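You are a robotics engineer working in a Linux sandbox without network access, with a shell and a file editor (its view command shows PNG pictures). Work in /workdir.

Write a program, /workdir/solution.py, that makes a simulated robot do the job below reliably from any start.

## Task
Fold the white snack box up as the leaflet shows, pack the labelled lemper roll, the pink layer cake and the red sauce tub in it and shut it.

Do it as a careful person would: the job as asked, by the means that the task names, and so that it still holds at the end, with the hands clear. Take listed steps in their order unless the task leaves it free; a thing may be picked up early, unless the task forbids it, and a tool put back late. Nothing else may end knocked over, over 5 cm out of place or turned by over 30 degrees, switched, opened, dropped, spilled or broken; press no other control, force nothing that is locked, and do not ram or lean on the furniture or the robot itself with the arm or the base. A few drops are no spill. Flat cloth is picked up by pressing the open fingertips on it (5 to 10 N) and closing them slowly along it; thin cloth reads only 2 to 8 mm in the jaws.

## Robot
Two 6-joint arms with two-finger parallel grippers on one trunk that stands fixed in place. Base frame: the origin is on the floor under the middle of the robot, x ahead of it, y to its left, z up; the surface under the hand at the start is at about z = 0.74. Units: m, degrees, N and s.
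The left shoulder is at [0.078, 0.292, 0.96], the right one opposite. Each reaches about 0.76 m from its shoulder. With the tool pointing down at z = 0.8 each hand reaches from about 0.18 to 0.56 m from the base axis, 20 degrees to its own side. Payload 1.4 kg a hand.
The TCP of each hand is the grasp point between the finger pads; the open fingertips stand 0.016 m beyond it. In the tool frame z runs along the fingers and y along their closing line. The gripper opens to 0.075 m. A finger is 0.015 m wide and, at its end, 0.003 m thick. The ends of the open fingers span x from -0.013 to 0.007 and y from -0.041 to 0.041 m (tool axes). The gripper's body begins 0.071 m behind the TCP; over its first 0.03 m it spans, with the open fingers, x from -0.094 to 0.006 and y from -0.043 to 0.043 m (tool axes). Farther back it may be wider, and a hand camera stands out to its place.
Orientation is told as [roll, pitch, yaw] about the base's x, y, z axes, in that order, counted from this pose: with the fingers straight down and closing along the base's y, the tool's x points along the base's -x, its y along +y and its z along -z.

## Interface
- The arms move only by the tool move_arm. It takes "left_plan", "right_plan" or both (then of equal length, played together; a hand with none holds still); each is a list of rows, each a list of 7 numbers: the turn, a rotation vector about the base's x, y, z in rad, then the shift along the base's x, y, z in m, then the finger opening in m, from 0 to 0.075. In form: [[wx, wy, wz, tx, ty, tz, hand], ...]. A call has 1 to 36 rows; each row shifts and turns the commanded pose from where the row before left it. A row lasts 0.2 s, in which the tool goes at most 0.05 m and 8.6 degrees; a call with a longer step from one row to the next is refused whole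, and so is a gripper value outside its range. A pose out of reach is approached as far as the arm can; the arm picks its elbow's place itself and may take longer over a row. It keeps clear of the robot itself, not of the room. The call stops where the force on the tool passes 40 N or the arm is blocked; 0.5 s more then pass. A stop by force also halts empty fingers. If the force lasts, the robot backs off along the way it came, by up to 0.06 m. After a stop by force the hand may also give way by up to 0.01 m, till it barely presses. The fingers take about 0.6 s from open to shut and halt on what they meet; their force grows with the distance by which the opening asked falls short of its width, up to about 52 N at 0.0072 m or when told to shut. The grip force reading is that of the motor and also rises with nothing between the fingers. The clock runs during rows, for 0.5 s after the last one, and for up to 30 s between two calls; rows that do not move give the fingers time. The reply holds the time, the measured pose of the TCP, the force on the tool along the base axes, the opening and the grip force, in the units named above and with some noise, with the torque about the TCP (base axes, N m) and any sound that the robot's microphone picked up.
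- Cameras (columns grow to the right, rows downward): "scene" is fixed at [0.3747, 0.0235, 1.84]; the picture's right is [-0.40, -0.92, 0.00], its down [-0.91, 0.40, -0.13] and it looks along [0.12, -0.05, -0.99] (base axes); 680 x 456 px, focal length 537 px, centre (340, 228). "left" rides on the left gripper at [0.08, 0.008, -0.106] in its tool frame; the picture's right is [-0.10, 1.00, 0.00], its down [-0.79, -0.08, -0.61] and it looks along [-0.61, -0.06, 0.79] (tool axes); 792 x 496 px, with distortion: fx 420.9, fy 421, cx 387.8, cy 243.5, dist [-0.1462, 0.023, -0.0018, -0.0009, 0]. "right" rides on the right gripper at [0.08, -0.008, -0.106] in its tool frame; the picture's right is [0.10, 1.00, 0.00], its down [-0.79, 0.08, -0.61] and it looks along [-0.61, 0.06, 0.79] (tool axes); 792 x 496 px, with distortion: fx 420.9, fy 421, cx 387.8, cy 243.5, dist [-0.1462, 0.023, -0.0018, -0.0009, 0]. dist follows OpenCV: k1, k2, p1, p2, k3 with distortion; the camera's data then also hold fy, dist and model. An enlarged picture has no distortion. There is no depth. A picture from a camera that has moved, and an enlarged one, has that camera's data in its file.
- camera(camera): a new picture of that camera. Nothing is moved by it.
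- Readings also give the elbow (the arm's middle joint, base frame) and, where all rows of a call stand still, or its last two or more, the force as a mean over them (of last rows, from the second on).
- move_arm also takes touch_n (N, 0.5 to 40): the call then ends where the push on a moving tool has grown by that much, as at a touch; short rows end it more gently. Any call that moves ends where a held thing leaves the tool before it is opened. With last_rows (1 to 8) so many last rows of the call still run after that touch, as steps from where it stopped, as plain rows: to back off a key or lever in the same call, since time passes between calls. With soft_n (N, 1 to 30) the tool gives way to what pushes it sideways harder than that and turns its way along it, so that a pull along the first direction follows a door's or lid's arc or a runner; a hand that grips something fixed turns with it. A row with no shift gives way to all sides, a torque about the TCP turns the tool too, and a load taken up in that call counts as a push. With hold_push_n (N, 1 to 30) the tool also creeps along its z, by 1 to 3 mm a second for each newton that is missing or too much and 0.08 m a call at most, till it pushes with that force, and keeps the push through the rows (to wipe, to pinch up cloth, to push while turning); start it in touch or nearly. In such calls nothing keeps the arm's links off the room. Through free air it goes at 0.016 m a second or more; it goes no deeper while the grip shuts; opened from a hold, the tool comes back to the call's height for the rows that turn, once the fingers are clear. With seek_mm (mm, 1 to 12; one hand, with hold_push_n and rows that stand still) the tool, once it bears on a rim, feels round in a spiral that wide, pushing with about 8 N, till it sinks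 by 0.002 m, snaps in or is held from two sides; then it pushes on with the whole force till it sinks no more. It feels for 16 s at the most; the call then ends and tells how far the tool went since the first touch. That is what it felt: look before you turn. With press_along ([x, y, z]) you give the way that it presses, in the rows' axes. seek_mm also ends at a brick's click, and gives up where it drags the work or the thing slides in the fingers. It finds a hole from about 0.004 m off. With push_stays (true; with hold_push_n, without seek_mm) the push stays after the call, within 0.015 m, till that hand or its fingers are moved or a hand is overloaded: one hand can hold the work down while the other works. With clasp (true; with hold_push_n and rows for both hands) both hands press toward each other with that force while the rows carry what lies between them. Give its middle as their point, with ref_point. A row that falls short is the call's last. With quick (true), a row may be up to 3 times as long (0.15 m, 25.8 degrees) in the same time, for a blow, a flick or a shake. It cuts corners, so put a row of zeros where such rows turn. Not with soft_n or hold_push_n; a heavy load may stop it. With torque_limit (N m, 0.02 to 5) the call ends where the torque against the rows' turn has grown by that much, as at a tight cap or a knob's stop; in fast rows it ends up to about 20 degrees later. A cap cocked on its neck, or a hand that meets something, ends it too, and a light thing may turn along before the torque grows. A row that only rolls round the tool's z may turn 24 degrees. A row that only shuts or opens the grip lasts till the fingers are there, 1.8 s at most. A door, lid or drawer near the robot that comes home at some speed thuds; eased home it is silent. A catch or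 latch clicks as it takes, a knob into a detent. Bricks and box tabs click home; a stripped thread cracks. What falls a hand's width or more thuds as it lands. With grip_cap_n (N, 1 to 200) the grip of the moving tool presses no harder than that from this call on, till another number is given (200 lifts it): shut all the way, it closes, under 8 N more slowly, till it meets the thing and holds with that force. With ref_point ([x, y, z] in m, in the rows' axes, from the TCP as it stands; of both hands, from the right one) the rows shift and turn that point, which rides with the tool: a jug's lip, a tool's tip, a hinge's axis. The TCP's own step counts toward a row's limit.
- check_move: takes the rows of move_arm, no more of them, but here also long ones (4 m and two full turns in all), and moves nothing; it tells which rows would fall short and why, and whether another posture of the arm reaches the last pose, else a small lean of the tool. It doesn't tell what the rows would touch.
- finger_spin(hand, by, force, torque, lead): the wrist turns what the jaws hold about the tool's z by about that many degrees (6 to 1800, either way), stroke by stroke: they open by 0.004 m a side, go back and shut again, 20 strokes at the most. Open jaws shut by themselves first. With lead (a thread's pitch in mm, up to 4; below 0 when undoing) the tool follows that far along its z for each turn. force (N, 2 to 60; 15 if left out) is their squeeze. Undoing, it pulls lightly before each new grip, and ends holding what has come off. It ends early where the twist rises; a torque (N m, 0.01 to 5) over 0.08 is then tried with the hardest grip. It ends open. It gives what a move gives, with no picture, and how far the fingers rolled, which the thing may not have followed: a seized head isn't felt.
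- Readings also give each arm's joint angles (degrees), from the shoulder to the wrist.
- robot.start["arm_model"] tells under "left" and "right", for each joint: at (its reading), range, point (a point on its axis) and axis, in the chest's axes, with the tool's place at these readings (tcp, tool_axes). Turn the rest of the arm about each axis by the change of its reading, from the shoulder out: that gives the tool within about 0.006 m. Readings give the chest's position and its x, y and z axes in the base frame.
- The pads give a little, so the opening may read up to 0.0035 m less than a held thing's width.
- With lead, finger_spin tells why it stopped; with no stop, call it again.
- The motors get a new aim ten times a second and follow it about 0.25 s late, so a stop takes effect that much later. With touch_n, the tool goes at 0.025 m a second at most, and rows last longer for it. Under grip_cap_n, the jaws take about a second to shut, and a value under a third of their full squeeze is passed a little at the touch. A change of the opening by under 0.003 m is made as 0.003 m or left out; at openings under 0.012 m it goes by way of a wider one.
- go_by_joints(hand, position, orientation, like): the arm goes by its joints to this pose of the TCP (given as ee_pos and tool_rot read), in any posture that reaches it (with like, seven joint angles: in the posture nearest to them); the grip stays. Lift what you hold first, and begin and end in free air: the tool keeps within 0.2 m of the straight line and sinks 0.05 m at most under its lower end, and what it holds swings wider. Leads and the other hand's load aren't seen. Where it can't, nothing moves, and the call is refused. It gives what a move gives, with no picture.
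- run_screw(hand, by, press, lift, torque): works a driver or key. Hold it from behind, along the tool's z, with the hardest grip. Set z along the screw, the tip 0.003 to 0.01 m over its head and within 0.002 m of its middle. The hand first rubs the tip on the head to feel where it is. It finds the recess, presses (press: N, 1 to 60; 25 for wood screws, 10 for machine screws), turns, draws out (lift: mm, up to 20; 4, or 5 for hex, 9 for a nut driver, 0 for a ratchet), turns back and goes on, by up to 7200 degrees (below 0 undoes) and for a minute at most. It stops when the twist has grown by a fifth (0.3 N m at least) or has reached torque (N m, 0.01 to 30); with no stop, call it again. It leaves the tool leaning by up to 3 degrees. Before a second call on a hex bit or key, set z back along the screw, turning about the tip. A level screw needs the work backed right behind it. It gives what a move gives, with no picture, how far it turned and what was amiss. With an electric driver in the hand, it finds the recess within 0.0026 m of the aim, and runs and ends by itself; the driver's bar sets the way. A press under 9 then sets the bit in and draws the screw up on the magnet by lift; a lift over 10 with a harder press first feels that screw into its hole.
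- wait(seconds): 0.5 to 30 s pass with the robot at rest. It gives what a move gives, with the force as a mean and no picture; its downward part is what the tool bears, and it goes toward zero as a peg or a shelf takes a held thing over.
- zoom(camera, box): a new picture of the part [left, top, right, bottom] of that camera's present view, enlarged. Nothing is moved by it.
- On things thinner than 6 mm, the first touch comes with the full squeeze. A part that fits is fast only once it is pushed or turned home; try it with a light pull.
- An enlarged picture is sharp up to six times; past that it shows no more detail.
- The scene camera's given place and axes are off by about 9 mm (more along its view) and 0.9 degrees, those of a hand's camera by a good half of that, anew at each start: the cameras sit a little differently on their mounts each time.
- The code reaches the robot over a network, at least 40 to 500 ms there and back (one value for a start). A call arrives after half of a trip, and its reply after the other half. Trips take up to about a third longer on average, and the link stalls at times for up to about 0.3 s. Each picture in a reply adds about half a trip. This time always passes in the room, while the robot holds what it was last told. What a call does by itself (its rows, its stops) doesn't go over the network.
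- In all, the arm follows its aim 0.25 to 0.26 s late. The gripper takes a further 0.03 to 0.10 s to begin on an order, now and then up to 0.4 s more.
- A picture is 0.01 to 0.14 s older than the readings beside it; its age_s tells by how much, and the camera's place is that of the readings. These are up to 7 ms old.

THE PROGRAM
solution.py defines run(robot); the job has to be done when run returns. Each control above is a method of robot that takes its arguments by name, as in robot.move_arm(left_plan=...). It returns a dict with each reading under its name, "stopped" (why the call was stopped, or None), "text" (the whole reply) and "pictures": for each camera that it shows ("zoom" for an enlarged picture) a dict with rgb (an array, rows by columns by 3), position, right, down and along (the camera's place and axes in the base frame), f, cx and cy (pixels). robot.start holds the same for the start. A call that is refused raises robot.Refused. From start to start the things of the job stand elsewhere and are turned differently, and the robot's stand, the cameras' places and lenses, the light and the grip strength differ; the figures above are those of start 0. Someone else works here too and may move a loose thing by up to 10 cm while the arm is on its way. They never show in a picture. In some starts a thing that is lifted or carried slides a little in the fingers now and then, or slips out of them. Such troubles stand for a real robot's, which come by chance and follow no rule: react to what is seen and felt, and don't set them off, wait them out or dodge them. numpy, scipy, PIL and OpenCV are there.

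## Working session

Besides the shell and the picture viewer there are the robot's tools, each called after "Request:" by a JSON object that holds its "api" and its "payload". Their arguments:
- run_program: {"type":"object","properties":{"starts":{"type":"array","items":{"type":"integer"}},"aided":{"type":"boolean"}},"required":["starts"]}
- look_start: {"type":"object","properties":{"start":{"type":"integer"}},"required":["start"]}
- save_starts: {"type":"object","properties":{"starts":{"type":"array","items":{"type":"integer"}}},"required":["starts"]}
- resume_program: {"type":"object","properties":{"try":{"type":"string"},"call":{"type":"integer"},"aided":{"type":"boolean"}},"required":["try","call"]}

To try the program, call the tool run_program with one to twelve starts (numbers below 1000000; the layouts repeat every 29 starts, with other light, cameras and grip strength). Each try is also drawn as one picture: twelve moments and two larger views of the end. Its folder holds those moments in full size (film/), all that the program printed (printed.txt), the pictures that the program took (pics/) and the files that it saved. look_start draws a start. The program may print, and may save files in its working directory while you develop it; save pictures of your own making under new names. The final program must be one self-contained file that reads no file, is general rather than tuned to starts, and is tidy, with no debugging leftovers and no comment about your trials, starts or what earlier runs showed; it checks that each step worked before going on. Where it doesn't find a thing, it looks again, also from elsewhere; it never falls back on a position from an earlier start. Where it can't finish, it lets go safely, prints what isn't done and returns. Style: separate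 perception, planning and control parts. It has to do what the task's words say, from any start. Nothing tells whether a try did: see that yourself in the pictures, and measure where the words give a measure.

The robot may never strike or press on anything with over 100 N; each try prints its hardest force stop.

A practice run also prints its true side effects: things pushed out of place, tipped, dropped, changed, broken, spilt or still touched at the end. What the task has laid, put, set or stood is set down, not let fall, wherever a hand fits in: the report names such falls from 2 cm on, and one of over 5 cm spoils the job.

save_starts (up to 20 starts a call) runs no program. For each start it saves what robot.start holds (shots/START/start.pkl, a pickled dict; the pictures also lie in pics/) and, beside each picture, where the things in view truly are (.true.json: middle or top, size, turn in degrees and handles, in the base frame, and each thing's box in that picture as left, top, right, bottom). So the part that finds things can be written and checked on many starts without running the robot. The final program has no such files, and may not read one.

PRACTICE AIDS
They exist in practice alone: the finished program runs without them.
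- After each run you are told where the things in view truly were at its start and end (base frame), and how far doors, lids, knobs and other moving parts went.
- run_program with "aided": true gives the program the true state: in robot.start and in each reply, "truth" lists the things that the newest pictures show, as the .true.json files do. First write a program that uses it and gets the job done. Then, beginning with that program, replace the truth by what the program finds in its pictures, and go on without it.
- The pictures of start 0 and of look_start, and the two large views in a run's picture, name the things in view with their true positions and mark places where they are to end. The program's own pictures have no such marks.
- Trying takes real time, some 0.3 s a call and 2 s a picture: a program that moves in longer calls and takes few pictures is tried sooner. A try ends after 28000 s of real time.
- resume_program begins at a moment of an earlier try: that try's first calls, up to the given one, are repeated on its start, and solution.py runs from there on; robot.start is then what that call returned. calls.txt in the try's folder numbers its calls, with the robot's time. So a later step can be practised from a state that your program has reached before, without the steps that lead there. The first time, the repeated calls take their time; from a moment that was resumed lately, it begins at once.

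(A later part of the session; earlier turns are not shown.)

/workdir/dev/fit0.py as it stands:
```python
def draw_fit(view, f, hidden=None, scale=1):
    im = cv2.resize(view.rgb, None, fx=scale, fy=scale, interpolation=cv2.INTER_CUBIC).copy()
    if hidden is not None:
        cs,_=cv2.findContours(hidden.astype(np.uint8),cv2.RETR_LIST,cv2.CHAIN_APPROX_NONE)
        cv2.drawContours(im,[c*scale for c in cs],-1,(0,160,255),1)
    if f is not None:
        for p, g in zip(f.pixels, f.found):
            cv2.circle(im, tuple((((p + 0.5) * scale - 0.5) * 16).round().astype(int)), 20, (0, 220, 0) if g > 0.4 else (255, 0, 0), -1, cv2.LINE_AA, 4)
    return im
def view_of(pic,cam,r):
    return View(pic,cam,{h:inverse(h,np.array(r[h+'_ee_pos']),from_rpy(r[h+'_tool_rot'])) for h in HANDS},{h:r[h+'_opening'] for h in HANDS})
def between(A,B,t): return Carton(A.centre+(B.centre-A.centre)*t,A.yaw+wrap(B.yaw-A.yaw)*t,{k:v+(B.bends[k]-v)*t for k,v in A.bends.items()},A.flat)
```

```bash
cd /workdir; cat src/d_plan.py
```

```text
# ----------------------------------------------------------------------------
# Planning: poses, reach and clearance
# ----------------------------------------------------------------------------
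OPEN = 0.075
TIP = vec(-1.5, 0, 16) * MM
PLATE = vec(12, 0, -66) * MM


class Aim:
    """A pose for a hand: the tool point `offset` lies at `point` and pushes with `force` and `moment`."""

    def __init__(self, point, axes, opening, offset=TIP, force=0 * Z, moment=0 * Z):
        self.point, self.axes, self.opening = point, axes, opening
        self.offset, self.force, self.moment = offset, force, moment

    def but(self, **changes):
        return Aim(**{**vars(self), **changes})

    def shifted(self, shift):
        return self.but(point=self.point + shift)

    def turned(self, centre, axis, degrees):
        R = turn(axis, degrees)
        return self.but(point=centre + R @ (self.point - centre), axes=R @ self.axes)

    def relaxed(self):
        return self.but(force=0 * Z, moment=0 * Z)

    def withdrawn(self, distance):
        return self.relaxed().shifted(-distance * self.axes[:, 2])

    def towards(self, other, share):
        mixed = {k: v + share * (vars(other)[k] - v) for k, v in vars(self).items()}
        return Aim(**{**mixed, 'axes': exp_rot(share * log_rot(other.axes @ self.axes.T)) @ self.axes})

    def joints(self, hand):
        return inverse(hand, self.point - self.axes @ self.offset, self.axes)

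    def torques(self, hand, q):
        return jacobian(hand, q).T @ np.r_[self.force, self.moment + np.cross(self.axes @ self.offset, self.force)]


def aim_of(hand, q, opening):
    p, R = forward(hand, q)
    return Aim(p + R @ TIP, R, opening)


def pad(opening, side):
    """The end of one finger's pad in the tool frame; side is the sign of that finger's y."""
    return TIP + Y * side * opening / 2


def pointing(heading, lean):
    """The direction that is `lean` degrees from straight down toward a level heading."""
    return unit(heading) * sind(lean) - Z * cosd(lean)


def reach_margin(hand, aims):
    """The least joint margin over some aims and over the commands that their forces take."""
    margins = []
    for aim in aims:
        q = aim.joints(hand)
        margins += [joint_margin(q)] + ([] if q is None else [joint_margin(q + aim.torques(hand, q) / JOINT_STIFFNESS)])
    return min(margins)


def panel_samples(panel, spacing=9.0):
    rim = [a + (b - a) * t for a, b in zip(panel.hull, np.roll(panel.hull, -1, 0))
           for t in np.arange(0, 1, min(1, spacing / 2 / np.linalg.norm(b - a)))]
    low, high = panel.hull.min(0), panel.hull.max(0)
    grid = [(x, y) for x in np.arange(low[0], high[0], 2 * spacing) for y in np.arange(low[1], high[1], 2 * spacing)
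            if cv2.pointPolygonTest(panel.hull.astype(np.float32), (x, y), False) > 0]
    flat = np.array(rim + grid)
    return np.column_stack([flat, np.full(len(flat), HALF_CARD)]) * MM


PANEL_SAMPLES = {name: panel_samples(panel) for name, panel in PANELS.items()}


def carton_points(carton, without=()):
    return np.vstack([PANEL_SAMPLES[n] @ R.T + t for n, (R, t) in carton.frames().items() if n not in without])


def piece_points(pieces):
    """Corners of convex pieces and points on the lines between them."""
    return np.vstack([(c[:, None] * t + c[::3] * (1 - t)).reshape(-1, 3) for c in pieces for t in (0.2, 0.5, 0.8)] + pieces)


def gap(pieces, points, beyond=0.06):
    """How near convex pieces come to points; anything farther than `beyond` counts as that far."""
    least = beyond
    for corners in pieces:
        near = points[((points > corners.min(0) - least) & (points < corners.max(0) + least)).all(1)]
        if len(near):
            planes = ConvexHull(corners).equations
            least = min(least, (near @ planes[:, :3].T + planes[:, 3]).max(1).min())
    return least


def rest_aim(hand):
    return Aim(vec(0.27, 0.40 * SIDE[hand], 0.93), TOOL_DOWN, OPEN)


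def room(hand, q, opening, obstacles):
    """How far an arm stays from the table and from some points."""
    pieces = robot_pieces(hand, q, opening)
    return min(gap(pieces, obstacles), np.vstack(pieces)[:, 2].min() - TABLE)


def plan_travel(hand, start, goal, obstacles, wanted=0.02):
    """The aims of a way through free air: the first one that keeps clear, else the clearest."""
    def raised(aim, height):
        options = [aim.shifted(height * Z - back * unit((aim.point - vec(0.06, 0.3 * SIDE[hand], 0)) * vec(1, 1, 0)))
                   for back in (0, 0.04, 0.08, 0.12)]
        return [a for a in options if reach_margin(hand, [a]) > 3][:1]

    def clearance(way):
        joints = [aim.joints(hand) for aim in [start] + way]
        opening = max(start.opening, goal.opening)
        ends = [room(hand, q, opening, obstacles) for q in (joints[0], joints[-1])]
        least = wanted
        for a, b in zip(joints, joints[1:]):
            for share in np.linspace(0, 1, 2 + int(abs(b - a).max() / 0.12))[1:]:
                q = a + (b - a) * share
                allowed = [end + 0.03 * abs(q - e).max() - 0.003 for end, e in zip(ends, (joints[0], joints[-1]))]
                least = min(least, room(hand, q, opening, obstacles) + wanted - min(wanted, *allowed))
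        return least

    start, goal = start.relaxed(), goal.relaxed()
    ways = [[]] + [raised(start, a) * (a > 0) + middle + raised(goal, b) * (b > 0)
                   for middle in ([], [rest_aim(hand)])
                   for a, b in ((0, 0.06), (0.06, 0), (0.06, 0.06), (0, 0.14), (0.14, 0), (0.14, 0.14), (0.24, 0.24))]
    best = (-np.inf, [])
    for way in ways:
        best = max(best, (clearance(way + [goal]), way + [goal]), key=lambda pair: pair[0])
        if best[0] >= wanted:
            break
    return best[1]


# ----------------------------------------------------------------------------
# Planning: strokes that fold the card
# ----------------------------------------------------------------------------
def edge_finger(push, lean, camera, opening=0.03):
    """An aim, as yet without a place, for the end of the rear pad of a hand that leans toward `push`."""
    along = np.cross(push, Z)
    axes = tool_frame(pointing(push, lean), x=along * np.sign(along @ camera))
    return Aim(0 * Z, axes, opening, pad(opening, -np.sign(axes[:, 1] @ push)))


def plan_lift(carton, crease, spot, push, finger, squeeze, lift, degrees):
    """The fingertip bears on a cut edge with `squeeze` newtons and raises it by friction."""
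    aims = []
    for t in degrees:
        R, origin = carton.bent({crease: t}).frames()[crease]
        force = R @ (squeeze * push + lift * min(t / 13, 1) * Z)
        aims.append(finger.but(point=R @ vec(*spot, 0) * MM + origin, force=force))
    return aims


def plan_sweep(carton, crease, spot, finger, stations):
    """The pad, hooked under an edge, folds a crease; stations are (degrees, depth of the hook, force, its rise)."""
    aims = []
    for t, depth, force, rise in stations:
        R, origin = carton.bent({crease: t}).frames()[crease]
        away = R @ PANELS[crease].away
        inward = -carton.axes @ PANELS[crease].away
        down = finger.axes[:, 2] if finger.axes[:, 2] @ R[:, 2] < 0 else -away
        aims.append(finger.but(point=R @ vec(*spot, 0) * MM + origin + down * depth * MM,
                               force=force * (inward * cosd(rise) + Z * sind(rise))))
    return aims


def plan_counter(hold, aims, grip_of_table=0.15):
    """The holding hand's aims: it takes that part of the other hand's level force which the table doesn't."""
    out = []
    for aim in aims:
        level = aim.force * vec(1, 1, 0)
        size = np.linalg.norm(level) + 1e-9
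        out.append(hold.but(force=hold.force - level * max(1 + grip_of_table * hold.force[2] / size, 0)))
    return out


def pinch(carton, name, x, y, slant, camera, opening=0.0, tilt=0.0):
    """Fingertips on a panel's point (x, y), pointing at its crease, slanted in its plane and tilted out of it."""
    R, panel = carton.frames()[name][0], PANELS[name]
    side = X if panel.away[1] else Y
    along = R @ turn(panel.axis, tilt) @ (-panel.away * cosd(slant) - side * sind(slant))
    return Aim(carton.on(name, x, y), tool_frame(along, x=camera * (R @ side)), opening)


def wall_hold(carton, side, x=52):
    """The hand of one side has the front wall near that end, clear of the folded ear."""
    return pinch(carton, 'front', side * x, -94, side * 37, side)


def leaning(carton, side, inward, forward, roll=0.0):
    """Tool axes for a hand that comes from one side and from the front; unrolled, its camera is at the front."""
    along = carton.axes @ vec(-side * np.tan(np.radians(inward)), np.tan(np.radians(forward)), -1)
    return tool_frame(along, x=carton.axes @ vec(side * sind(roll), -cosd(roll), 0))


FINGER_RIBS = np.vstack([np.linspace(FINGER[0][i], FINGER[0][j], 38) for i, j in ((0, 4), (2, 5), (1, 6), (3, 7))]) * MM


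def touch(carton, name, x, y, axes, force, opening=0.0, offset=TIP):
    """The fingers lie against a panel's outer face, their tip over its point (x, y), and push."""
    R, t = carton.frames()[name]
    aim = Aim(carton.on(name, x, y, 0), axes, opening, offset, force * R[:, 2])
    ribs = FINGER_RIBS + Y * opening / 2
    ribs = ((np.vstack([ribs, ribs * vec(1, -1, 1)]) - offset) @ axes.T + aim.point - t) @ R / MM
    hull = PANELS[name].hull.astype(np.float32)
    depth = max([0] + [z for u, v, z in ribs if cv2.pointPolygonTest(hull, (float(u), float(v)), False) >= 0])
    return aim.shifted(-depth * MM * R[:, 2])


def with_run_out(aims, before, after, back):
    """A stroke with a way in, a second's rest at its end and a way out."""
    end = aims[-1].relaxed()
    return [aims[0].relaxed().shifted(before)] + aims + aims[-1:] * 5 + [end, end.shifted(after), end.shifted(after).withdrawn(back)]


def plan_front_ear(carton, side):
    """An ear springs back by almost half, so it is pushed round till it lies on its wall."""
    ear, back = ('front ear', side), carton.axes[:, 1]
    aims = [touch(carton.bent({ear: t}), ear, side * 127, -89.5, leaning(carton, side, 30, 15), 3.3)
            for t in (0, 30, 60, 90, 120, 150, 174)]
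    return with_run_out(aims, -0.012 * back, 0.01 * back, 0.08)


def plan_back_ear(carton, side):
    """The back wall is not held: it follows the finger forward and then backward."""
    ear, back = ('back ear', side), carton.axes[:, 1]
    stations = ((0, carton.bends['back'], 46, 28), (20, 85, 46, 30), (55, 88, 44, 34), (90, 85, 40, 40),
                (120, 78, 37, 40), (145, 70, 34, 41), (170, 62, 32, 42))
    aims = [touch(carton.bent({ear: t, 'back': wall}), ear, side * 133, 83.5, leaning(carton, side, inward, forward, -21), 2.8)
            for t, wall, inward, forward in stations]
    return with_run_out(aims, 0.008 * back, -0.01 * back, 0.08)


def plan_righting(carton, side):
    """A push from behind on the lid's wing sets the back wall upright."""
    aims = [touch(carton.bent({'back': t}), ('wing', side), side * 122, 178, leaning(carton, side, 55, 22, -20), force)
            for t, force in ((38, 0), (55, 0.4), (70, 0.7), (82, 1.0), (92, 1.5))]
    out = side * carton.axes[:, 0]
    return [aims[0].shifted(0.05 * out)] + aims + [aims[3].relaxed()] + [aims[2].relaxed().shifted(d * out) for d in (0.02, 0.05)]


def plan_side_wall(carton, side):
    """The leading finger, hooked under the free edge, raises the outer wall and lays the inner wall over level."""
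    stations = ((14, 0, 48, 8, 48, 0, 1.0, 0.8), (25, 0, 47, 10, 45, 0, 1.9, 1.2), (42, 0, 43, 15, 42, 0, 1.9, 0.6),
                (65, 0, 35, 22, 42, 0, 1.9, 0), (90, 0, 22, 28, 44, 0, 2.5, 0), (90, 30, 12, 31, 46, 0, 4.5, 0),
                (90, 60, 5, 31, 44, 0.036, 4.5, -0.5), (90, 88, 0, 31, 40, 0.072, 4.5, -1.2))
    aims, inner = [], ('inner', side)
    for outer, rim, inward, forward, reach, opening, push, drag in stations:
        bent, axes = carton.bent({('outer', side): outer, ('rim', side): rim, inner: 0}), leaning(carton, side, inward, forward)
        leading = pad(opening, -side * np.sign(axes[:, 1] @ carton.axes[:, 0]))
        aim = touch(bent, inner, side * (170 + reach), 5, axes, push, opening, leading)
        aims.append(aim.but(force=aim.force - drag * side * bent.frames()[inner][0][:, 0]))
    return aims


def plan_tuck(carton, side):
    """One finger takes the inner wall down while the other keeps the outer wall upright."""
    inward = -side * carton.axes[:, 0]
    stations = ((84, 5, 55, 31, 0.072, 4, 1.2), (75, 12, 45, 35, 0.056, 4, 1.2), (75, 22, 34, 40, 0.052, 2.5, 1.2),
                (75, 36, 25, 44, 0.05, 1.5, 1.2), (86, 38, 25, 44, 0.028, 0.5, 1.2), (93, 38, 25, 44, 0.016, 0, 0.8))
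    return [Aim(carton.at(side * x, y, z), leaning(carton, side, 0, lean), opening, force=push * inward - press * Z)
            for x, y, z, lean, opening, press, push in stations]


def side_hold(carton, side, opening, press):
    """The fingers are astride a side wall and the plate between them bears on its top."""
    return Aim(carton.at(side * 95, -29, 68), leaning(carton, side, 0, 44), opening, PLATE, -press * Z)


def plan_bracing(hold, aims):
    """The holding hand's aims: it takes most of the other hand's level force."""
    forces = [-0.8 * aim.force * vec(1, 1, 0) for aim in aims]
    return [hold.but(force=hold.force + f, moment=hold.moment + np.cross((aim.point - hold.point) * vec(1, 1, 0), f))
            for aim, f in zip(aims, forces)]


def plan_flap(carton, side):
    """The pinched flap is turned by a couple that leaves the lid's own crease unloaded; then the upper finger goes on."""
    aims, crease, couple = [], carton.on('lid', side * 45, 246), 0.28
    force = -couple / 0.1195 * carton.normal('lid')
    for t in (25, 42, 60, 78):
        aim = pinch(carton.bent({'flap': t}), 'flap', side * 45, 281, side * 45, side)
        aims.append(aim.but(force=force, moment=couple * carton.axes[:, 0] + np.cross(crease - aim.point, force)))
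    for t, opening, back, down in ((80, 0.012, 1.6, 4), (84, 0.05, 1.6, 5.5), (102, 0.05, 2.4, 7.5), (120, 0.05, 3.4, 7.4),
                                   (138, 0.05, 4.4, 7.0)):
        upper = pad(opening, np.sign(aim.axes[2, 1]))
        aims.append(Aim(carton.bent({'flap': t}).on('flap', side * 45, 283, 0), aim.axes, opening, upper,
                        carton.axes @ vec(0, back, -down)))
    return aims


def plan_wing(carton, side):
    """The wing is pushed low down, where that hardly bends the lid."""
    wing, back = ('wing', side), carton.axes[:, 1]
    aims = [touch(carton.bent({wing: t}), wing, side * 125, 168, leaning(carton, side, 55, forward), 4.8)
            for t, forward in ((0, 10), (30, 20), (60, 30), (90, 40), (120, 46), (145, 48), (168, 48))]
    return with_run_out(aims, 0.012 * back, -0.01 * back, 0.08)


def fork(carton, side, angle):
    """The two fingertips sit astride the flap's crease and press the lid round, with the box kept on the table."""
    carton = carton.bent({'lid': angle})
    away = carton.frames()['lid'][0][:, 1]
    along = 2.5 * min(angle / 10, 1)
    force = along * carton.normal('lid') - 2.5 / np.tan(np.radians(angle + 13)) * away * (angle < 77)
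    return Aim(carton.on('lid', side * 40, 246) - 0.001 * Z, leaning(carton, side, 42, 0, 90), 0.014, force=force)


def flap_guide(carton, side, force):
    return touch(carton, 'flap', side * 45, 284, leaning(carton, side, 44, 42), force)
```

```bash
cd /workdir; cat src/e_control.py src/f_senses.py src/g_job.py; cat dev/H.py
```

```text
# ----------------------------------------------------------------------------
# Control
# ----------------------------------------------------------------------------
class Setback(Exception):
    """A step that didn't go as planned; it may be tried again."""


class Stopped(Setback):
    """The robot ended a move early."""


class Arms:
    """Moves the soft arms: a force is made by commanding a pose beyond the one that the hand is to have."""

    def __init__(self, robot, estimate):
        self.robot, self.estimate, self.reading = robot, estimate, robot.start
        self.command, self.aim, self.clicks = {}, {}, 0
        for hand in HANDS:
            self.anchor(hand, self.reading[hand + '_opening'])

    def joints(self, hand):
        return inverse(hand, np.array(self.reading[hand + '_ee_pos']), from_rpy(self.reading[hand + '_tool_rot']))

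    def opening(self, hand):
        return self.reading[hand + '_opening']

    def anchor(self, hand, opening):
        """Takes the pose of a hand that touches nothing as its command."""
        q = self.joints(hand)
        self.command[hand] = q
        self.aim[hand] = aim_of(hand, q + self.estimate.joint_error(hand, q), opening)

    def spring_torques(self, hand):
        return JOINT_STIFFNESS * (self.command[hand] - self.joints(hand))

    def actual(self, hand):
        """The present aim with the place, axes and force that the hand truly has."""
        q, aim, torques = self.joints(hand), self.aim[hand], self.spring_torques(hand)
        p, R, joints, axes = arm_links(hand, q + self.estimate.joint_error(hand, q) - JOINT_GIVE * torques)
        point = p + R @ aim.offset
        trust = vec(1, 1, 1, 4, 4, 4)
        force = np.linalg.lstsq(np.cross(axes, point - joints) * trust[:, None], torques * trust, rcond=None)[0]
        return aim.but(point=point, axes=R, force=force)

    def command_for(self, hand, aim):
        q = aim.joints(hand)
        if q is not None:
            q = q - self.estimate.joint_error(hand, q) + aim.torques(hand, q) * (1 / JOINT_STIFFNESS + JOINT_GIVE)
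        if joint_margin(q) < 0:
            raise Setback('a pose is out of reach of the %s hand' % hand)
        return q

    def follow(self, paths, pace=0.012, **options):
        """Leads hands through their lists of aims in step, by at most `pace` metres of command a row."""
        count = max(len(path) for path in paths.values())
        stations = {hand: [self.aim[hand]] + path + path[-1:] * (count - len(path)) for hand, path in paths.items()}
        steps = {hand: [] for hand in paths}
        for i in range(count):
            ends = {hand: (steps[hand][-1][1] if steps[hand] else self.command[hand],
                           self.command_for(hand, stations[hand][i + 1])) for hand in paths}
            rows = max(self.rows_between(hand, *ends[hand], pace) for hand in paths)
            for hand in paths:
                a, b = stations[hand][i:i + 2]
                slack = ends[hand][0] - self.command_for(hand, a)
                for share in np.linspace(0, 1, rows + 1)[1:]:
                    aim = a.towards(b, share)
                    steps[hand].append((aim, self.command_for(hand, aim) + slack * (1 - share)))
        self.play(steps, **options)

    def swing(self, paths, pace=0.04):
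        """Takes hands through their lists of aims in free air, straight by the joints."""
        count = max(len(path) for path in paths.values())
        steps = {hand: [(self.aim[hand], self.command[hand])] for hand in paths}
        for i in range(count):
            aims = {hand: path[min(i, len(path) - 1)] for hand, path in paths.items()}
            ends = {hand: (steps[hand][-1][1], self.command_for(hand, aims[hand])) for hand in paths}
            rows = max(self.rows_between(hand, *ends[hand], pace) for hand in paths)
            for hand, (a, b) in ends.items():
                steps[hand] += [(aims[hand], a + (b - a) * share) for share in np.linspace(0, 1, rows + 1)[1:]]
        self.play({hand: way[1:] for hand, way in steps.items()})

    @staticmethod
    def rows_between(hand, a, b, pace):
        poses = [forward(hand, a + (b - a) * share) for share in np.linspace(0, 1, 7)]
        shift = max(np.linalg.norm(v[0] - u[0]) for u, v in zip(poses, poses[1:]))
        twist = max(np.linalg.norm(log_rot(v[1] @ u[1].T)) for u, v in zip(poses, poses[1:]))
        return int(np.ceil(6 * max(shift / pace, np.degrees(twist) / min(7.0, 500 * pace), 0.01)))

    def play(self, steps, **options):
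        """Sends lists of (aim, commanded joints) to the robot, a row each."""
        done, lapses = 0, 0
        while done < max(map(len, steps.values())):
            plans = {}
            for hand, way in steps.items():
                way = way[done:done + 36]
                poses = [forward(hand, q) for q in [self.command[hand]] + [q for _, q in way]]
                plans[hand + '_plan'] = [[float(v) for v in (*log_rot(b[1] @ a[1].T), *(b[0] - a[0]), aim.opening)]
                                         for a, b, (aim, _) in zip(poses, poses[1:], way)]
                self.aim[hand], self.command[hand] = way[-1]
            self.reading = self.robot.move_arm(**plans, **options)
            self.clicks += self.reading['text'].count('click')
            stop = self.reading['stopped']
            if stop:
                self.command.update({hand: self.joints(hand) for hand in steps})
                if 'left the tool' not in stop or lapses > 5:
                    raise Stopped(stop)
                row = done + int(re.search(r'row (\d+)', stop).group(1)) - 1
                steps, done, lapses = self.rejoined(steps, row), 0, lapses + 1
            elif 'out of reach' in self.reading['text']:
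                raise Setback('a pose was out of reach')
            else:
                done += 36

    def rejoined(self, steps, row):
        """The steps from a row on, after rows that lead there from the present commands."""
        count = max(self.rows_between(hand, self.command[hand], way[row][1], 0.02) for hand, way in steps.items())
        return {hand: [(way[row][0], self.command[hand] + (way[row][1] - self.command[hand]) * k / count)
                       for k in range(1, count)] + way[row:] for hand, way in steps.items()}

    def settle(self, hand):
        """Takes out the error that the joints' friction leaves in free air."""
        error = self.command_for(hand, self.aim[hand]) - self.joints(hand)
        self.play({hand: [(self.aim[hand], self.command[hand] + 0.8 * error)]})


# ----------------------------------------------------------------------------
# Looking
# ----------------------------------------------------------------------------
NEAR_SEARCH = WIDE_SEARCH[1:]


class Eyes:
    """Takes pictures and feeds them to the estimate."""

    def __init__(self, robot, arms):
        self.robot, self.arms, self.estimate = robot, arms, arms.estimate
        self.scene = self.wrap(robot.start['pictures']['scene'], 'scene')

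    def wrap(self, picture, camera):
        view = View(picture, camera, {h: self.arms.joints(h) for h in HANDS}, {h: self.arms.opening(h) for h in HANDS})
        self.estimate.aim_view(view)
        return view

    def view(self, camera):
        return self.wrap(self.robot.camera(camera=camera)['pictures'][camera], camera)

    def close_up(self, points):
        """An enlarged picture from the scene camera that takes in the points."""
        self.estimate.aim_view(self.scene)
        pixels, size = self.scene.project(points)[0], self.scene.size
        half = size * np.clip(((np.ptp(pixels, axis=0) + 24) / size).max(), 0.17, 1.0) / 2
        middle = np.clip((pixels.min(0) + pixels.max(0)) / 2, half, size - half)
        box = [int(v) for v in (*(middle - half), *(middle + half))]
        return self.wrap(self.robot.zoom(camera='scene', box=box)['pictures']['zoom'], 'scene')

    def refine(self, view, search=NEAR_SEARCH, least=0.55):
        fit = self.estimate.fit_carton(view, self.estimate.robot_cover(view), self.estimate.x, search)
        if fit and fit.score > least:
            self.estimate.accept(fit)
            return fit
        return None

    def measure_bend(self, view, crease, low, high):
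        """Finds a crease's angle within a range; None where the view doesn't show it."""
        angles = np.arange(low, high + 0.1, 1.0)
        evidence = self.estimate.scan_bend(view, self.estimate.robot_cover(view), crease, angles)
        if evidence.max() < 2:
            return None
        self.estimate.expect_bend(crease, angles[evidence.argmax()], 3)
        self.refine(view, least=0.45)
        return self.estimate.carton().bends[crease]


# ----------------------------------------------------------------------------
# The job
# ----------------------------------------------------------------------------
HAND_AT = {-1: 'left', 1: 'right'}


class Job:
    def __init__(self, robot):
        self.robot, self.estimate = robot, Estimate()
        self.arms = Arms(robot, self.estimate)
        self.eyes = Eyes(robot, self.arms)

    @property
    def carton(self):
        return self.estimate.carton()

    def travel(self, hand, goal):
        arms, other = self.arms, OTHER[hand]
        obstacles = np.vstack([carton_points(self.carton),
                               piece_points(robot_pieces(other, arms.joints(other), arms.opening(other)))])
        arms.swing({hand: plan_travel(hand, arms.aim[hand], goal, obstacles)})

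    def wait(self, seconds):
        self.arms.reading = self.robot.wait(seconds=seconds)

    def hold_down(self, hand, hold, back=0.03):
        self.travel(hand, hold.withdrawn(back))
        self.arms.follow({hand: [hold.relaxed(), hold]})

    def let_up(self, hand, back=0.03):
        aim = self.arms.aim[hand]
        self.arms.follow({hand: [aim.relaxed(), aim.withdrawn(back)]}, pace=0.02)

    def stroke(self, hand, aims, hold, pace=0.012):
        self.arms.follow({hand: aims, OTHER[hand]: plan_counter(hold, aims)}, pace=pace)

    def feel_for_edge(self, hand, edge, push):
        """Sets the fingertip down beside an edge that lies on the table and slides it up against it."""
        self.arms.follow({hand: [edge.shifted(-0.006 * push).but(force=-2.5 * Z), edge.but(force=5 * push - 2.3 * Z)]},
                         pace=0.007)

    def note(self, text):
        pass

    def take(self, hand, grip, opening, back, force=25):
        """Comes in along the fingers and shuts them on card."""
        self.travel(hand, grip.but(opening=opening).withdrawn(back))
        self.arms.follow({hand: [grip.relaxed().but(opening=opening)]}, pace=0.02)
        self.arms.follow({hand: [grip.relaxed(), grip]}, grip_cap_n=force)

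    def let_go(self, hand, opening, back):
        aim = self.arms.aim[hand].relaxed()
        self.arms.follow({hand: [aim] + [aim.but(opening=opening)] * 3 + [aim.but(opening=opening).withdrawn(back)]}, pace=0.02)

    def work(self, hand, aims, **options):
        """One hand goes through its aims while the other holds the box against it."""
        holder = OTHER[hand]
        hold = self.arms.aim[holder]
        self.arms.follow({hand: aims + aims[-1:], holder: plan_bracing(hold, aims) + [hold]}, **options)

    def fold_ear(self, ear, side):
        hand, carton = HAND_AT[side], self.carton
        if ear == 'front ear':
            aims = plan_front_ear(carton, side)
            self.travel(hand, aims[0].withdrawn(0.06))
        else:
            aims = plan_back_ear(carton, side)
            self.travel(hand, aims[0].shifted(0.05 * side * carton.axes[:, 0] + 0.01 * Z))
            self.estimate.expect_bend('back', 57, 5)
        self.work(hand, aims)
        self.estimate.expect_bend((ear, side), 93, 5)
        self.note(ear)

    def right_back_wall(self, side):
        hand, aims = HAND_AT[side], plan_righting(self.carton, side)
        self.travel(hand, aims[0])
        self.arms.follow({hand: aims[1:]}, pace=0.015)
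        self.estimate.expect_bend('back', 80, 3)
        return self.eyes.measure_bend(self.eyes.close_up(carton_points(self.carton)), 'back', 60, 95) or 80

    def roll_side_wall(self, side, pivot):
        """The holder tips the box about a line `pivot` mm to its side, so that a finger gets under the free edge."""
        hand, holder, arms, carton = HAND_AT[side], HAND_AT[-side], self.arms, self.carton
        aims, hold, out = plan_side_wall(carton, side), arms.aim[holder], side * carton.axes[:, 0]
        under = aims[0].relaxed()
        self.travel(hand, under.shifted(0.035 * out + 0.01 * Z))
        arms.follow({holder: [hold.relaxed(), hold.relaxed().turned(carton.at(-pivot * side, 0), carton.axes[:, 1], -6 * side)]})
        self.note('tilted')
        arms.follow({hand: [under.shifted(0.03 * out), under]})
        arms.follow({hand: aims[:1], holder: [hold.relaxed(), hold]})
        self.work(hand, aims[1:])
        self.note('laid over')
        arms.follow({hand: plan_tuck(carton, side)})
        self.note('tucked')
        heard = arms.clicks
        for force in (25, 35, 50):
            arms.follow({hand: [arms.aim[hand].relaxed().but(opening=0.0)] * 3}, grip_cap_n=force)
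            if arms.opening(hand) < 0.0115:
                break
        self.note('shut %d' % force)
        arms.follow({hand: [side_hold(carton, side, 0.0, 0)]}, grip_cap_n=25)
        for attempt in range(4):
            arms.follow({hand: [side_hold(carton, side, 0.0, 16)] * 3})
            self.note('squeeze')
            arms.follow({hand: [side_hold(carton, side, 0.013, press) for press in (16, 28, 28)]})
            self.note('press')
            if arms.clicks >= heard + 2:
                break
        arms.follow({hand: [side_hold(carton, side, 0.013, 8), side_hold(carton, side, 0.0, 8)]}, grip_cap_n=20)
        for crease in ('outer', 'rim', 'inner', 'front ear', 'back ear'):
            self.estimate.expect_bend((crease, side), 90, 1)
        for wall in ('front', 'back'):
            self.estimate.expect_bend(wall, 88, 2)
        return arms.clicks - heard

    def fold_flap(self, side):
        hand, aims = HAND_AT[side], plan_flap(self.carton, side)
        self.take(hand, aims[0].relaxed(), 0.06, 0.04)
        self.work(hand, aims[:6])
        self.note('flap turned')
        self.work(hand, aims[6:])
        self.note('flap pushed')
        self.work(hand, [aims[-3].relaxed(), aims[-3].relaxed().shifted(0.012 * Z).withdrawn(0.06)])
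        self.estimate.expect_bend('flap', 75, 8)
        self.note('flap')

    def fold_wing(self, side):
        hand, aims = HAND_AT[side], plan_wing(self.carton, side)
        self.travel(hand, aims[0].withdrawn(0.05))
        self.work(hand, aims[:-3])
        self.note('wing pushed')
        self.work(hand, aims[-3:])
        self.estimate.expect_bend(('wing', side), 92, 6)
        self.note('wing')
"""harness for experiments on the simulator"""
import pickle,sys,time
from core import *
import core
from PIL import Image
np.set_printoptions(precision=1,suppress=True,linewidth=200)
exec(open('/workdir/dev/fit0.py').read())
SHORT={'front wall':'front','back wall':'back','lid':'lid','tuck flap':'flap'}
for w,s in (('right',1),('left',-1)):
    for a,b in (('front ear',)*2,('back ear',)*2,('outer wall','outer'),('wall top','rim'),('inner wall','inner'),('lid wing','wing')): SHORT[w+' '+a]=(b,s)
def tag(k): return k if isinstance(k,str) else ''.join(w[0] for w in k[0].split())+'+-'[k[1]<0]
class Spy:
    def __init__(s,robot,n=0,start=None,true=None,box=None):
        s.r=robot; s.n=n; s.start=robot.start if start is None else start; s.true=true or {}; s.box=box; s.things={}; s.Refused=robot.Refused; s.log=[]; s.take(robot.start)
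    def take(s,r):
        s.seen=set()
        for t in r.get('truth',()):
            if 'now' in t: s.true[SHORT[t['name'][16:]]]=t['now']; s.seen.add(SHORT[t['name'][16:]])
            elif t['name']=='white snack box': s.box=t
            else: s.things[t['name']]=t
    def __getattr__(s,name):
        def call(**k):
            s.n+=1; r=getattr(s.r,name)(**k); s.take(r)
            if 'left_ee_pos' in r:
                s.time=r['time_s']
                for l in r['text'].split('\n'):
                    if not l.startswith(('left_','right_','chest','time','left joints','right joints')): print('  NOTE',s.n,l[:200])
            return r
        return call
    def angles(s,*keys): return ' '.join('%s=%.1f%s'%(tag(k),s.true[k],'' if k in s.seen else '?') for k in (keys or CREASES) if k in s.true and (keys or abs(s.true[k])>0.7))
    def place(s): return 'box %s yaw %s tilt %s'%((np.array(s.box['centre'])*1e3).round().astype(int),s.box['yaw'],s.box['tilt']) if s.box else ''
class Lab:
    def __init__(s,robot,mark=None):
        if mark:
            m=pickle.load(open(f'/workdir/marks/{mark}.pkl','rb')); s.spy=Spy(robot,m['n'],m['start'],m['true'],m['box']); s.E=m['E']; vars(s.E).setdefault('flat','base'); s.extra=m['extra']
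            s.J=Job(s.spy); s.A=s.J.arms; s.I=s.J.eyes; s.J.estimate=s.A.estimate=s.I.estimate=s.E; vars(s.A).update(m['A']); vars(s.J).update(m.get('J',{}))
        else:
            s.spy=Spy(robot); s.J=Job(s.spy); s.E=s.J.estimate; s.A=s.J.arms; s.I=s.J.eyes; s.extra={}
        s.k=0; s.keys=(); s.last={}; s.J.note=s.note
    def mark(s,name):
        pickle.dump(dict(n=s.spy.n,start=s.spy.start,true=s.spy.true,box=s.spy.box,E=s.E,extra=s.extra,J={k:v for k,v in vars(s.J).items() if k not in('robot','estimate','arms','eyes','note')},A={k:v for k,v in vars(s.A).items() if k not in('robot','estimate')}),open(f'/workdir/marks/{name}.pkl','wb')); print('MARK',name,s.spy.n)
    def show(s,text='',*keys,hands=HANDS):
        C=s.E.carton(); out=''
        for h in hands:
            a=s.A.actual(h); out+=' %s %s F%s'%(h[0],C.local(a.point),a.force@C.axes)
        print('#%d %s%s | %s'%(s.spy.n,text,out,s.spy.angles(*keys)))
    def note(s,text):
        ch=[k for k in CREASES if k in s.spy.true and abs(s.spy.true[k]-s.last.get(k,0))>0.6]; s.last.update({k:s.spy.true[k] for k in ch}); C=s.E.carton(); out=''
        for h in HANDS:
            a=s.A.actual(h); p=C.local(a.point)
            if np.abs(p).max()<260: out+=' %s(%d,%d,%d)F(%.0f,%.0f,%.0f)o%.0f'%(h[0],*p.round(),*(a.force@C.axes),s.A.opening(h)*1e3)
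        b=s.spy.box; e='' if not b else ' box d(%.0f,%.0f,%.0f)%s'%(*C.local(np.array(b['centre']))[:2],wrap(b['yaw']-C.yaw),' tilt%d'%b['tilt'] if b['tilt'] else '')
        print('#%d %s%s%s | %s'%(s.spy.n,text,out,e,s.spy.angles(*ch) if ch else ''))
    def cheat(s,spread=0.7):
        for k,v in s.spy.true.items(): s.E.expect_bend(k,v,spread)
    def keep(s,view,fit=None):
        s.k+=1; Image.fromarray(draw_fit(view,fit,s.E.robot_cover(view))).save('fit%02d.png'%s.k)
    def report(s):
        C=s.E.carton(); print('   est',(C.centre[:2]*1e3),round(C.yaw,1),s.spy.place(),'|',' '.join('%s=%.1f'%(tag(k),v) for k,v in C.bends.items() if abs(v)>0.7))
    def expect(s,C):
        s.E.flat=C.flat; s.E.expect_place(C.centre,C.yaw,0.01,2)
        for k,v in C.bends.items(): s.E.expect_bend(k,v,2)
        return C
    def sync(s,C=None):
        """true bends, place by the camera"""
        s.I.view('scene'); s.cheat(); 
        if s.spy.box: s.E.expect_place(np.array(s.spy.box['centre']),s.spy.box['yaw'],0.01,2)
        v=s.I.close_up(carton_points(s.E.carton())); s.cheat(); f=s.I.refine(v,least=0.3); s.keep(v,f); print('   fit',f and round(f.score,2),end=''); s.report(); return s.E.carton()

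def frame(C,head,lean,roll):
    d=lambda a:C.axes@vec(cosd(a),sind(a),0)
    z=pointing(d(head),lean); R=turn(np.cross(-Z,z)/max(np.linalg.norm(np.cross(-Z,z)),1e-9),lean)
    return tool_frame(z,x=R@d(roll))
```

Request:
{"api": "resume_program", "payload": {"try": "runs/055_start28", "call": 134, "aided": true}}

```text
start 28: the program crashed; ended at 390 s after 22 calls; force stops 0; side effects: none; picture: runs/057_start28/film.png
truly, at the start (base frame, m): white snack box middle [0.458, -0.008, 0.741], turned 179.0 degrees; labelled lemper roll middle [0.538, 0.311, 0.757], turned -80.0 degrees; white snack box inside top [0.458, -0.012, 0.743], turned 179.0 degrees; pink layer cake middle [0.326, 0.187, 0.751], turned 53.0 degrees; red sauce tub middle [0.518, -0.384, 0.753], turned -85.0 degrees; white snack box right lid wing middle [0.343, -0.192, 0.741], turned to 0.0 degrees (shut 90.0, open 0.0); white snack box right back ear middle [0.334, -0.097, 0.741], turned to 0.0 degrees (shut 90.0, open 0.0); white snack box lid middle [0.454, -0.194, 0.741], turned to -0.0 degrees (shut 90.0, open 0.0); white snack box back wall middle [0.456, -0.102, 0.741], turned to -0.0 degrees (shut 90.0, open 0.0); white snack box tuck flap middle [0.452, -0.283, 0.741], turned to -0.0 degrees (shut 90.0, open 0.0); white snack box right front ear middle [0.338, 0.088, 0.741], turned to -0.0 degrees (shut 90.0, open 0.0); white snack box right outer wall middle [0.327, -0.005, 0.741], turned to 0.0 degrees (shut 90.0, open 0.0); white snack box right wall top middle [0.292, -0.004, 0.741], turned to 0.0 degrees (shut 90.0, open 0.0); white snack box right inner wall middle [0.256, -0.003, 0.741], turned to 0.0 degrees (shut 90.0, open 0.0); white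 snack box left lid wing middle [0.565, -0.197, 0.741], turned to 0.0 degrees (shut 90.0, open 0.0); white snack box front wall middle [0.461, 0.086, 0.741], turned to 0.0 degrees (shut 90.0, open 0.0)
truly, at the end (base frame, m): white snack box middle [0.457, -0.011, 0.741], turned -93.0 degrees; labelled lemper roll middle [0.538, 0.311, 0.757], turned -80.0 degrees; white snack box inside top [0.461, -0.011, 0.743], turned -93.0 degrees; pink layer cake middle [0.327, 0.188, 0.751], turned 55.0 degrees; red sauce tub middle [0.518, -0.384, 0.753], turned -85.0 degrees; white snack box tuck flap middle [0.507, -0.014, 0.937], turned to 71.8 degrees (shut 90.0, open 0.0); white snack box left lid wing middle [0.507, 0.075, 0.87], turned to 85.3 degrees (shut 90.0, open 0.0); white snack box left wall top middle [0.462, 0.084, 0.807], turned to 89.7 degrees (shut 90.0, open 0.0); white snack box lid middle [0.526, -0.015, 0.866], turned to -5.5 degrees (shut 90.0, open 0.0); white snack box right lid wing middle [0.499, -0.109, 0.869], turned to 70.3 degrees (shut 90.0, open 0.0); white snack box left outer wall middle [0.462, 0.087, 0.774], turned to 89.6 degrees (shut 90.0, open 0.0); white snack box left inner wall middle [0.462, 0.08, 0.775], turned to 89.7 degrees (shut 90.0, open 0.0); white snack box left front ear middle [0.428, 0.086, 0.773], turned to 89.5 degrees (shut 90.0, open 0.0); white snack box front wall middle [0.395, -0.008, 0.774], turned to 88.9 degrees (shut 90.0, open 0.0); white snack box back wall middle [0.519, -0.014, 0.774], turned to 89.0 degrees (shut 90.0, open 0.0); white snack box right wall top middle [0.452, -0.106, 0.807], turned to 87.9 degrees (shut 90.0, open 0.0)
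truly, parts that move: white snack box right lid wing turns from 90 (shut) to 0 (open) degrees: 0 at the start, 0 to 126.5 on the way, 70.3 at the end; white snack box right back ear turns from 90 (shut) to 0 (open) degrees: 0 at the start, 0 to 0 on the way, 0 at the end; white snack box lid turns from 90 (shut) to 0 (open) degrees: -0 at the start, -17.4 to 5.1 on the way, -5.5 at the end; white snack box back wall turns from 90 (shut) to 0 (open) degrees: -0 at the start, -0 to 89.8 on the way, 89 at the end; white snack box tuck flap turns from 90 (shut) to 0 (open) degrees: -0 at the start, -0 to 72.8 on the way, 71.8 at the end; white snack box right front ear turns from 90 (shut) to 0 (open) degrees: -0 at the start, -0 to 89.5 on the way, 89.5 at the end; white snack box right outer wall turns from 90 (shut) to 0 (open) degrees: 0 at the start, 0 to 89.6 on the way, 89.6 at the end; white snack box right wall top turns from 90 (shut) to 0 (open) degrees: 0 at the start, 0 to 87.9 on the way, 87.9 at the end
#138 flap turned l(-93,-36,67)F(-0,2,-14)o9 r(49,33,196)F(0,-0,-5)o51 box d(5,7,-1) | front=89.2 back=89.5 lid=5.1 flap=72.8 fe+=89.5? be+=89.5? o+=89.6? r+=87.9 i+=91.4? w+=1.4 fe-=89.8 be-=89.8 o-=90.3 r-=90.3 i-=90.1 w-=1.3
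#139 flap pushed l(-94,-36,67)F(-0,2,-14)o9 r(58,37,120)F(0,1,-3)o50 box d(5,7,-1) | back=88.7 lid=-0.7
#140 flap l(-93,-36,67)F(-0,2,-14)o9 r(87,-11,201)F(1,-1,0)o50 box d(5,7,-1) | flap=72.0
#142 wing pushed l(-94,-34,67)F(-0,2,-13)o9 r(50,52,112)F(-1,5,-1)o0 box d(4,10,0) | back=84.5 lid=-17.4 w+=126.5 o-=89.6
#143 wing l(-94,-34,67)F(-0,2,-13)o9 r(105,-1,146)F(2,-2,1)o0 box d(4,10,0) | back=88.8 w+=70.3
   est [455.6  -2.1] -91.9 box [456  -8 742] yaw -90.0 tilt 0 | front=88.0 back=89.2 flap=69.4 fe+=90.0 be+=90.0 o+=90.0 r+=90.0 i+=90.0 w+=90.6 fe-=90.0 be-=90.0 o-=90.1 r-=89.9 i-=89.9 w-=1.5
MARK wing1 145
#151 wing pushed l(-56,68,123)F(2,3,-1)o1 r(45,-59,36)F(-0,-0,-11)o2 box d(9,2,-1) | front=87.7 lid=-12.6 w-=154.0
#152 wing l(-105,-1,145)F(-2,-2,1)o1 r(45,-59,36)F(-0,-0,-11)o2 box d(9,2,-1) tilt1 | front=88.4 w-=85.4
   est [457.9  -7.1] -92.4 box [457 -11 741] yaw -93.0 tilt 0 | front=88.1 back=89.1 lid=-2.3 flap=74.9 fe+=90.0 be+=90.0 o+=90.0 r+=90.0 i+=90.0 w+=90.6 fe-=90.3 be-=90.3 o-=90.0 r-=89.5 i-=89.4 w-=88.0
MARK wings 155
Traceback (most recent call last):
  File "solution.py", line 12, in run
    A.follow({'right':[fork(C,1,t)]}); J.note('fork %d'%t)
    ~~~~~~~~^^^^^^^^^^^^^^^^^^^^^^^^^
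  File "/workdir/dev/core.py", line 1060, in follow
    self.command_for(hand, stations[hand][i + 1])) for hand in paths}
    ~~~~~~~~~~~~~~~~^^^^^^^^^^^^^^^^^^^^^^^^^^^^^
  File "/workdir/dev/core.py", line 1050, in command_for
    raise Setback('a pose is out of reach of the %s hand' % hand)
core.Setback: a pose is out of reach of the right hand
```

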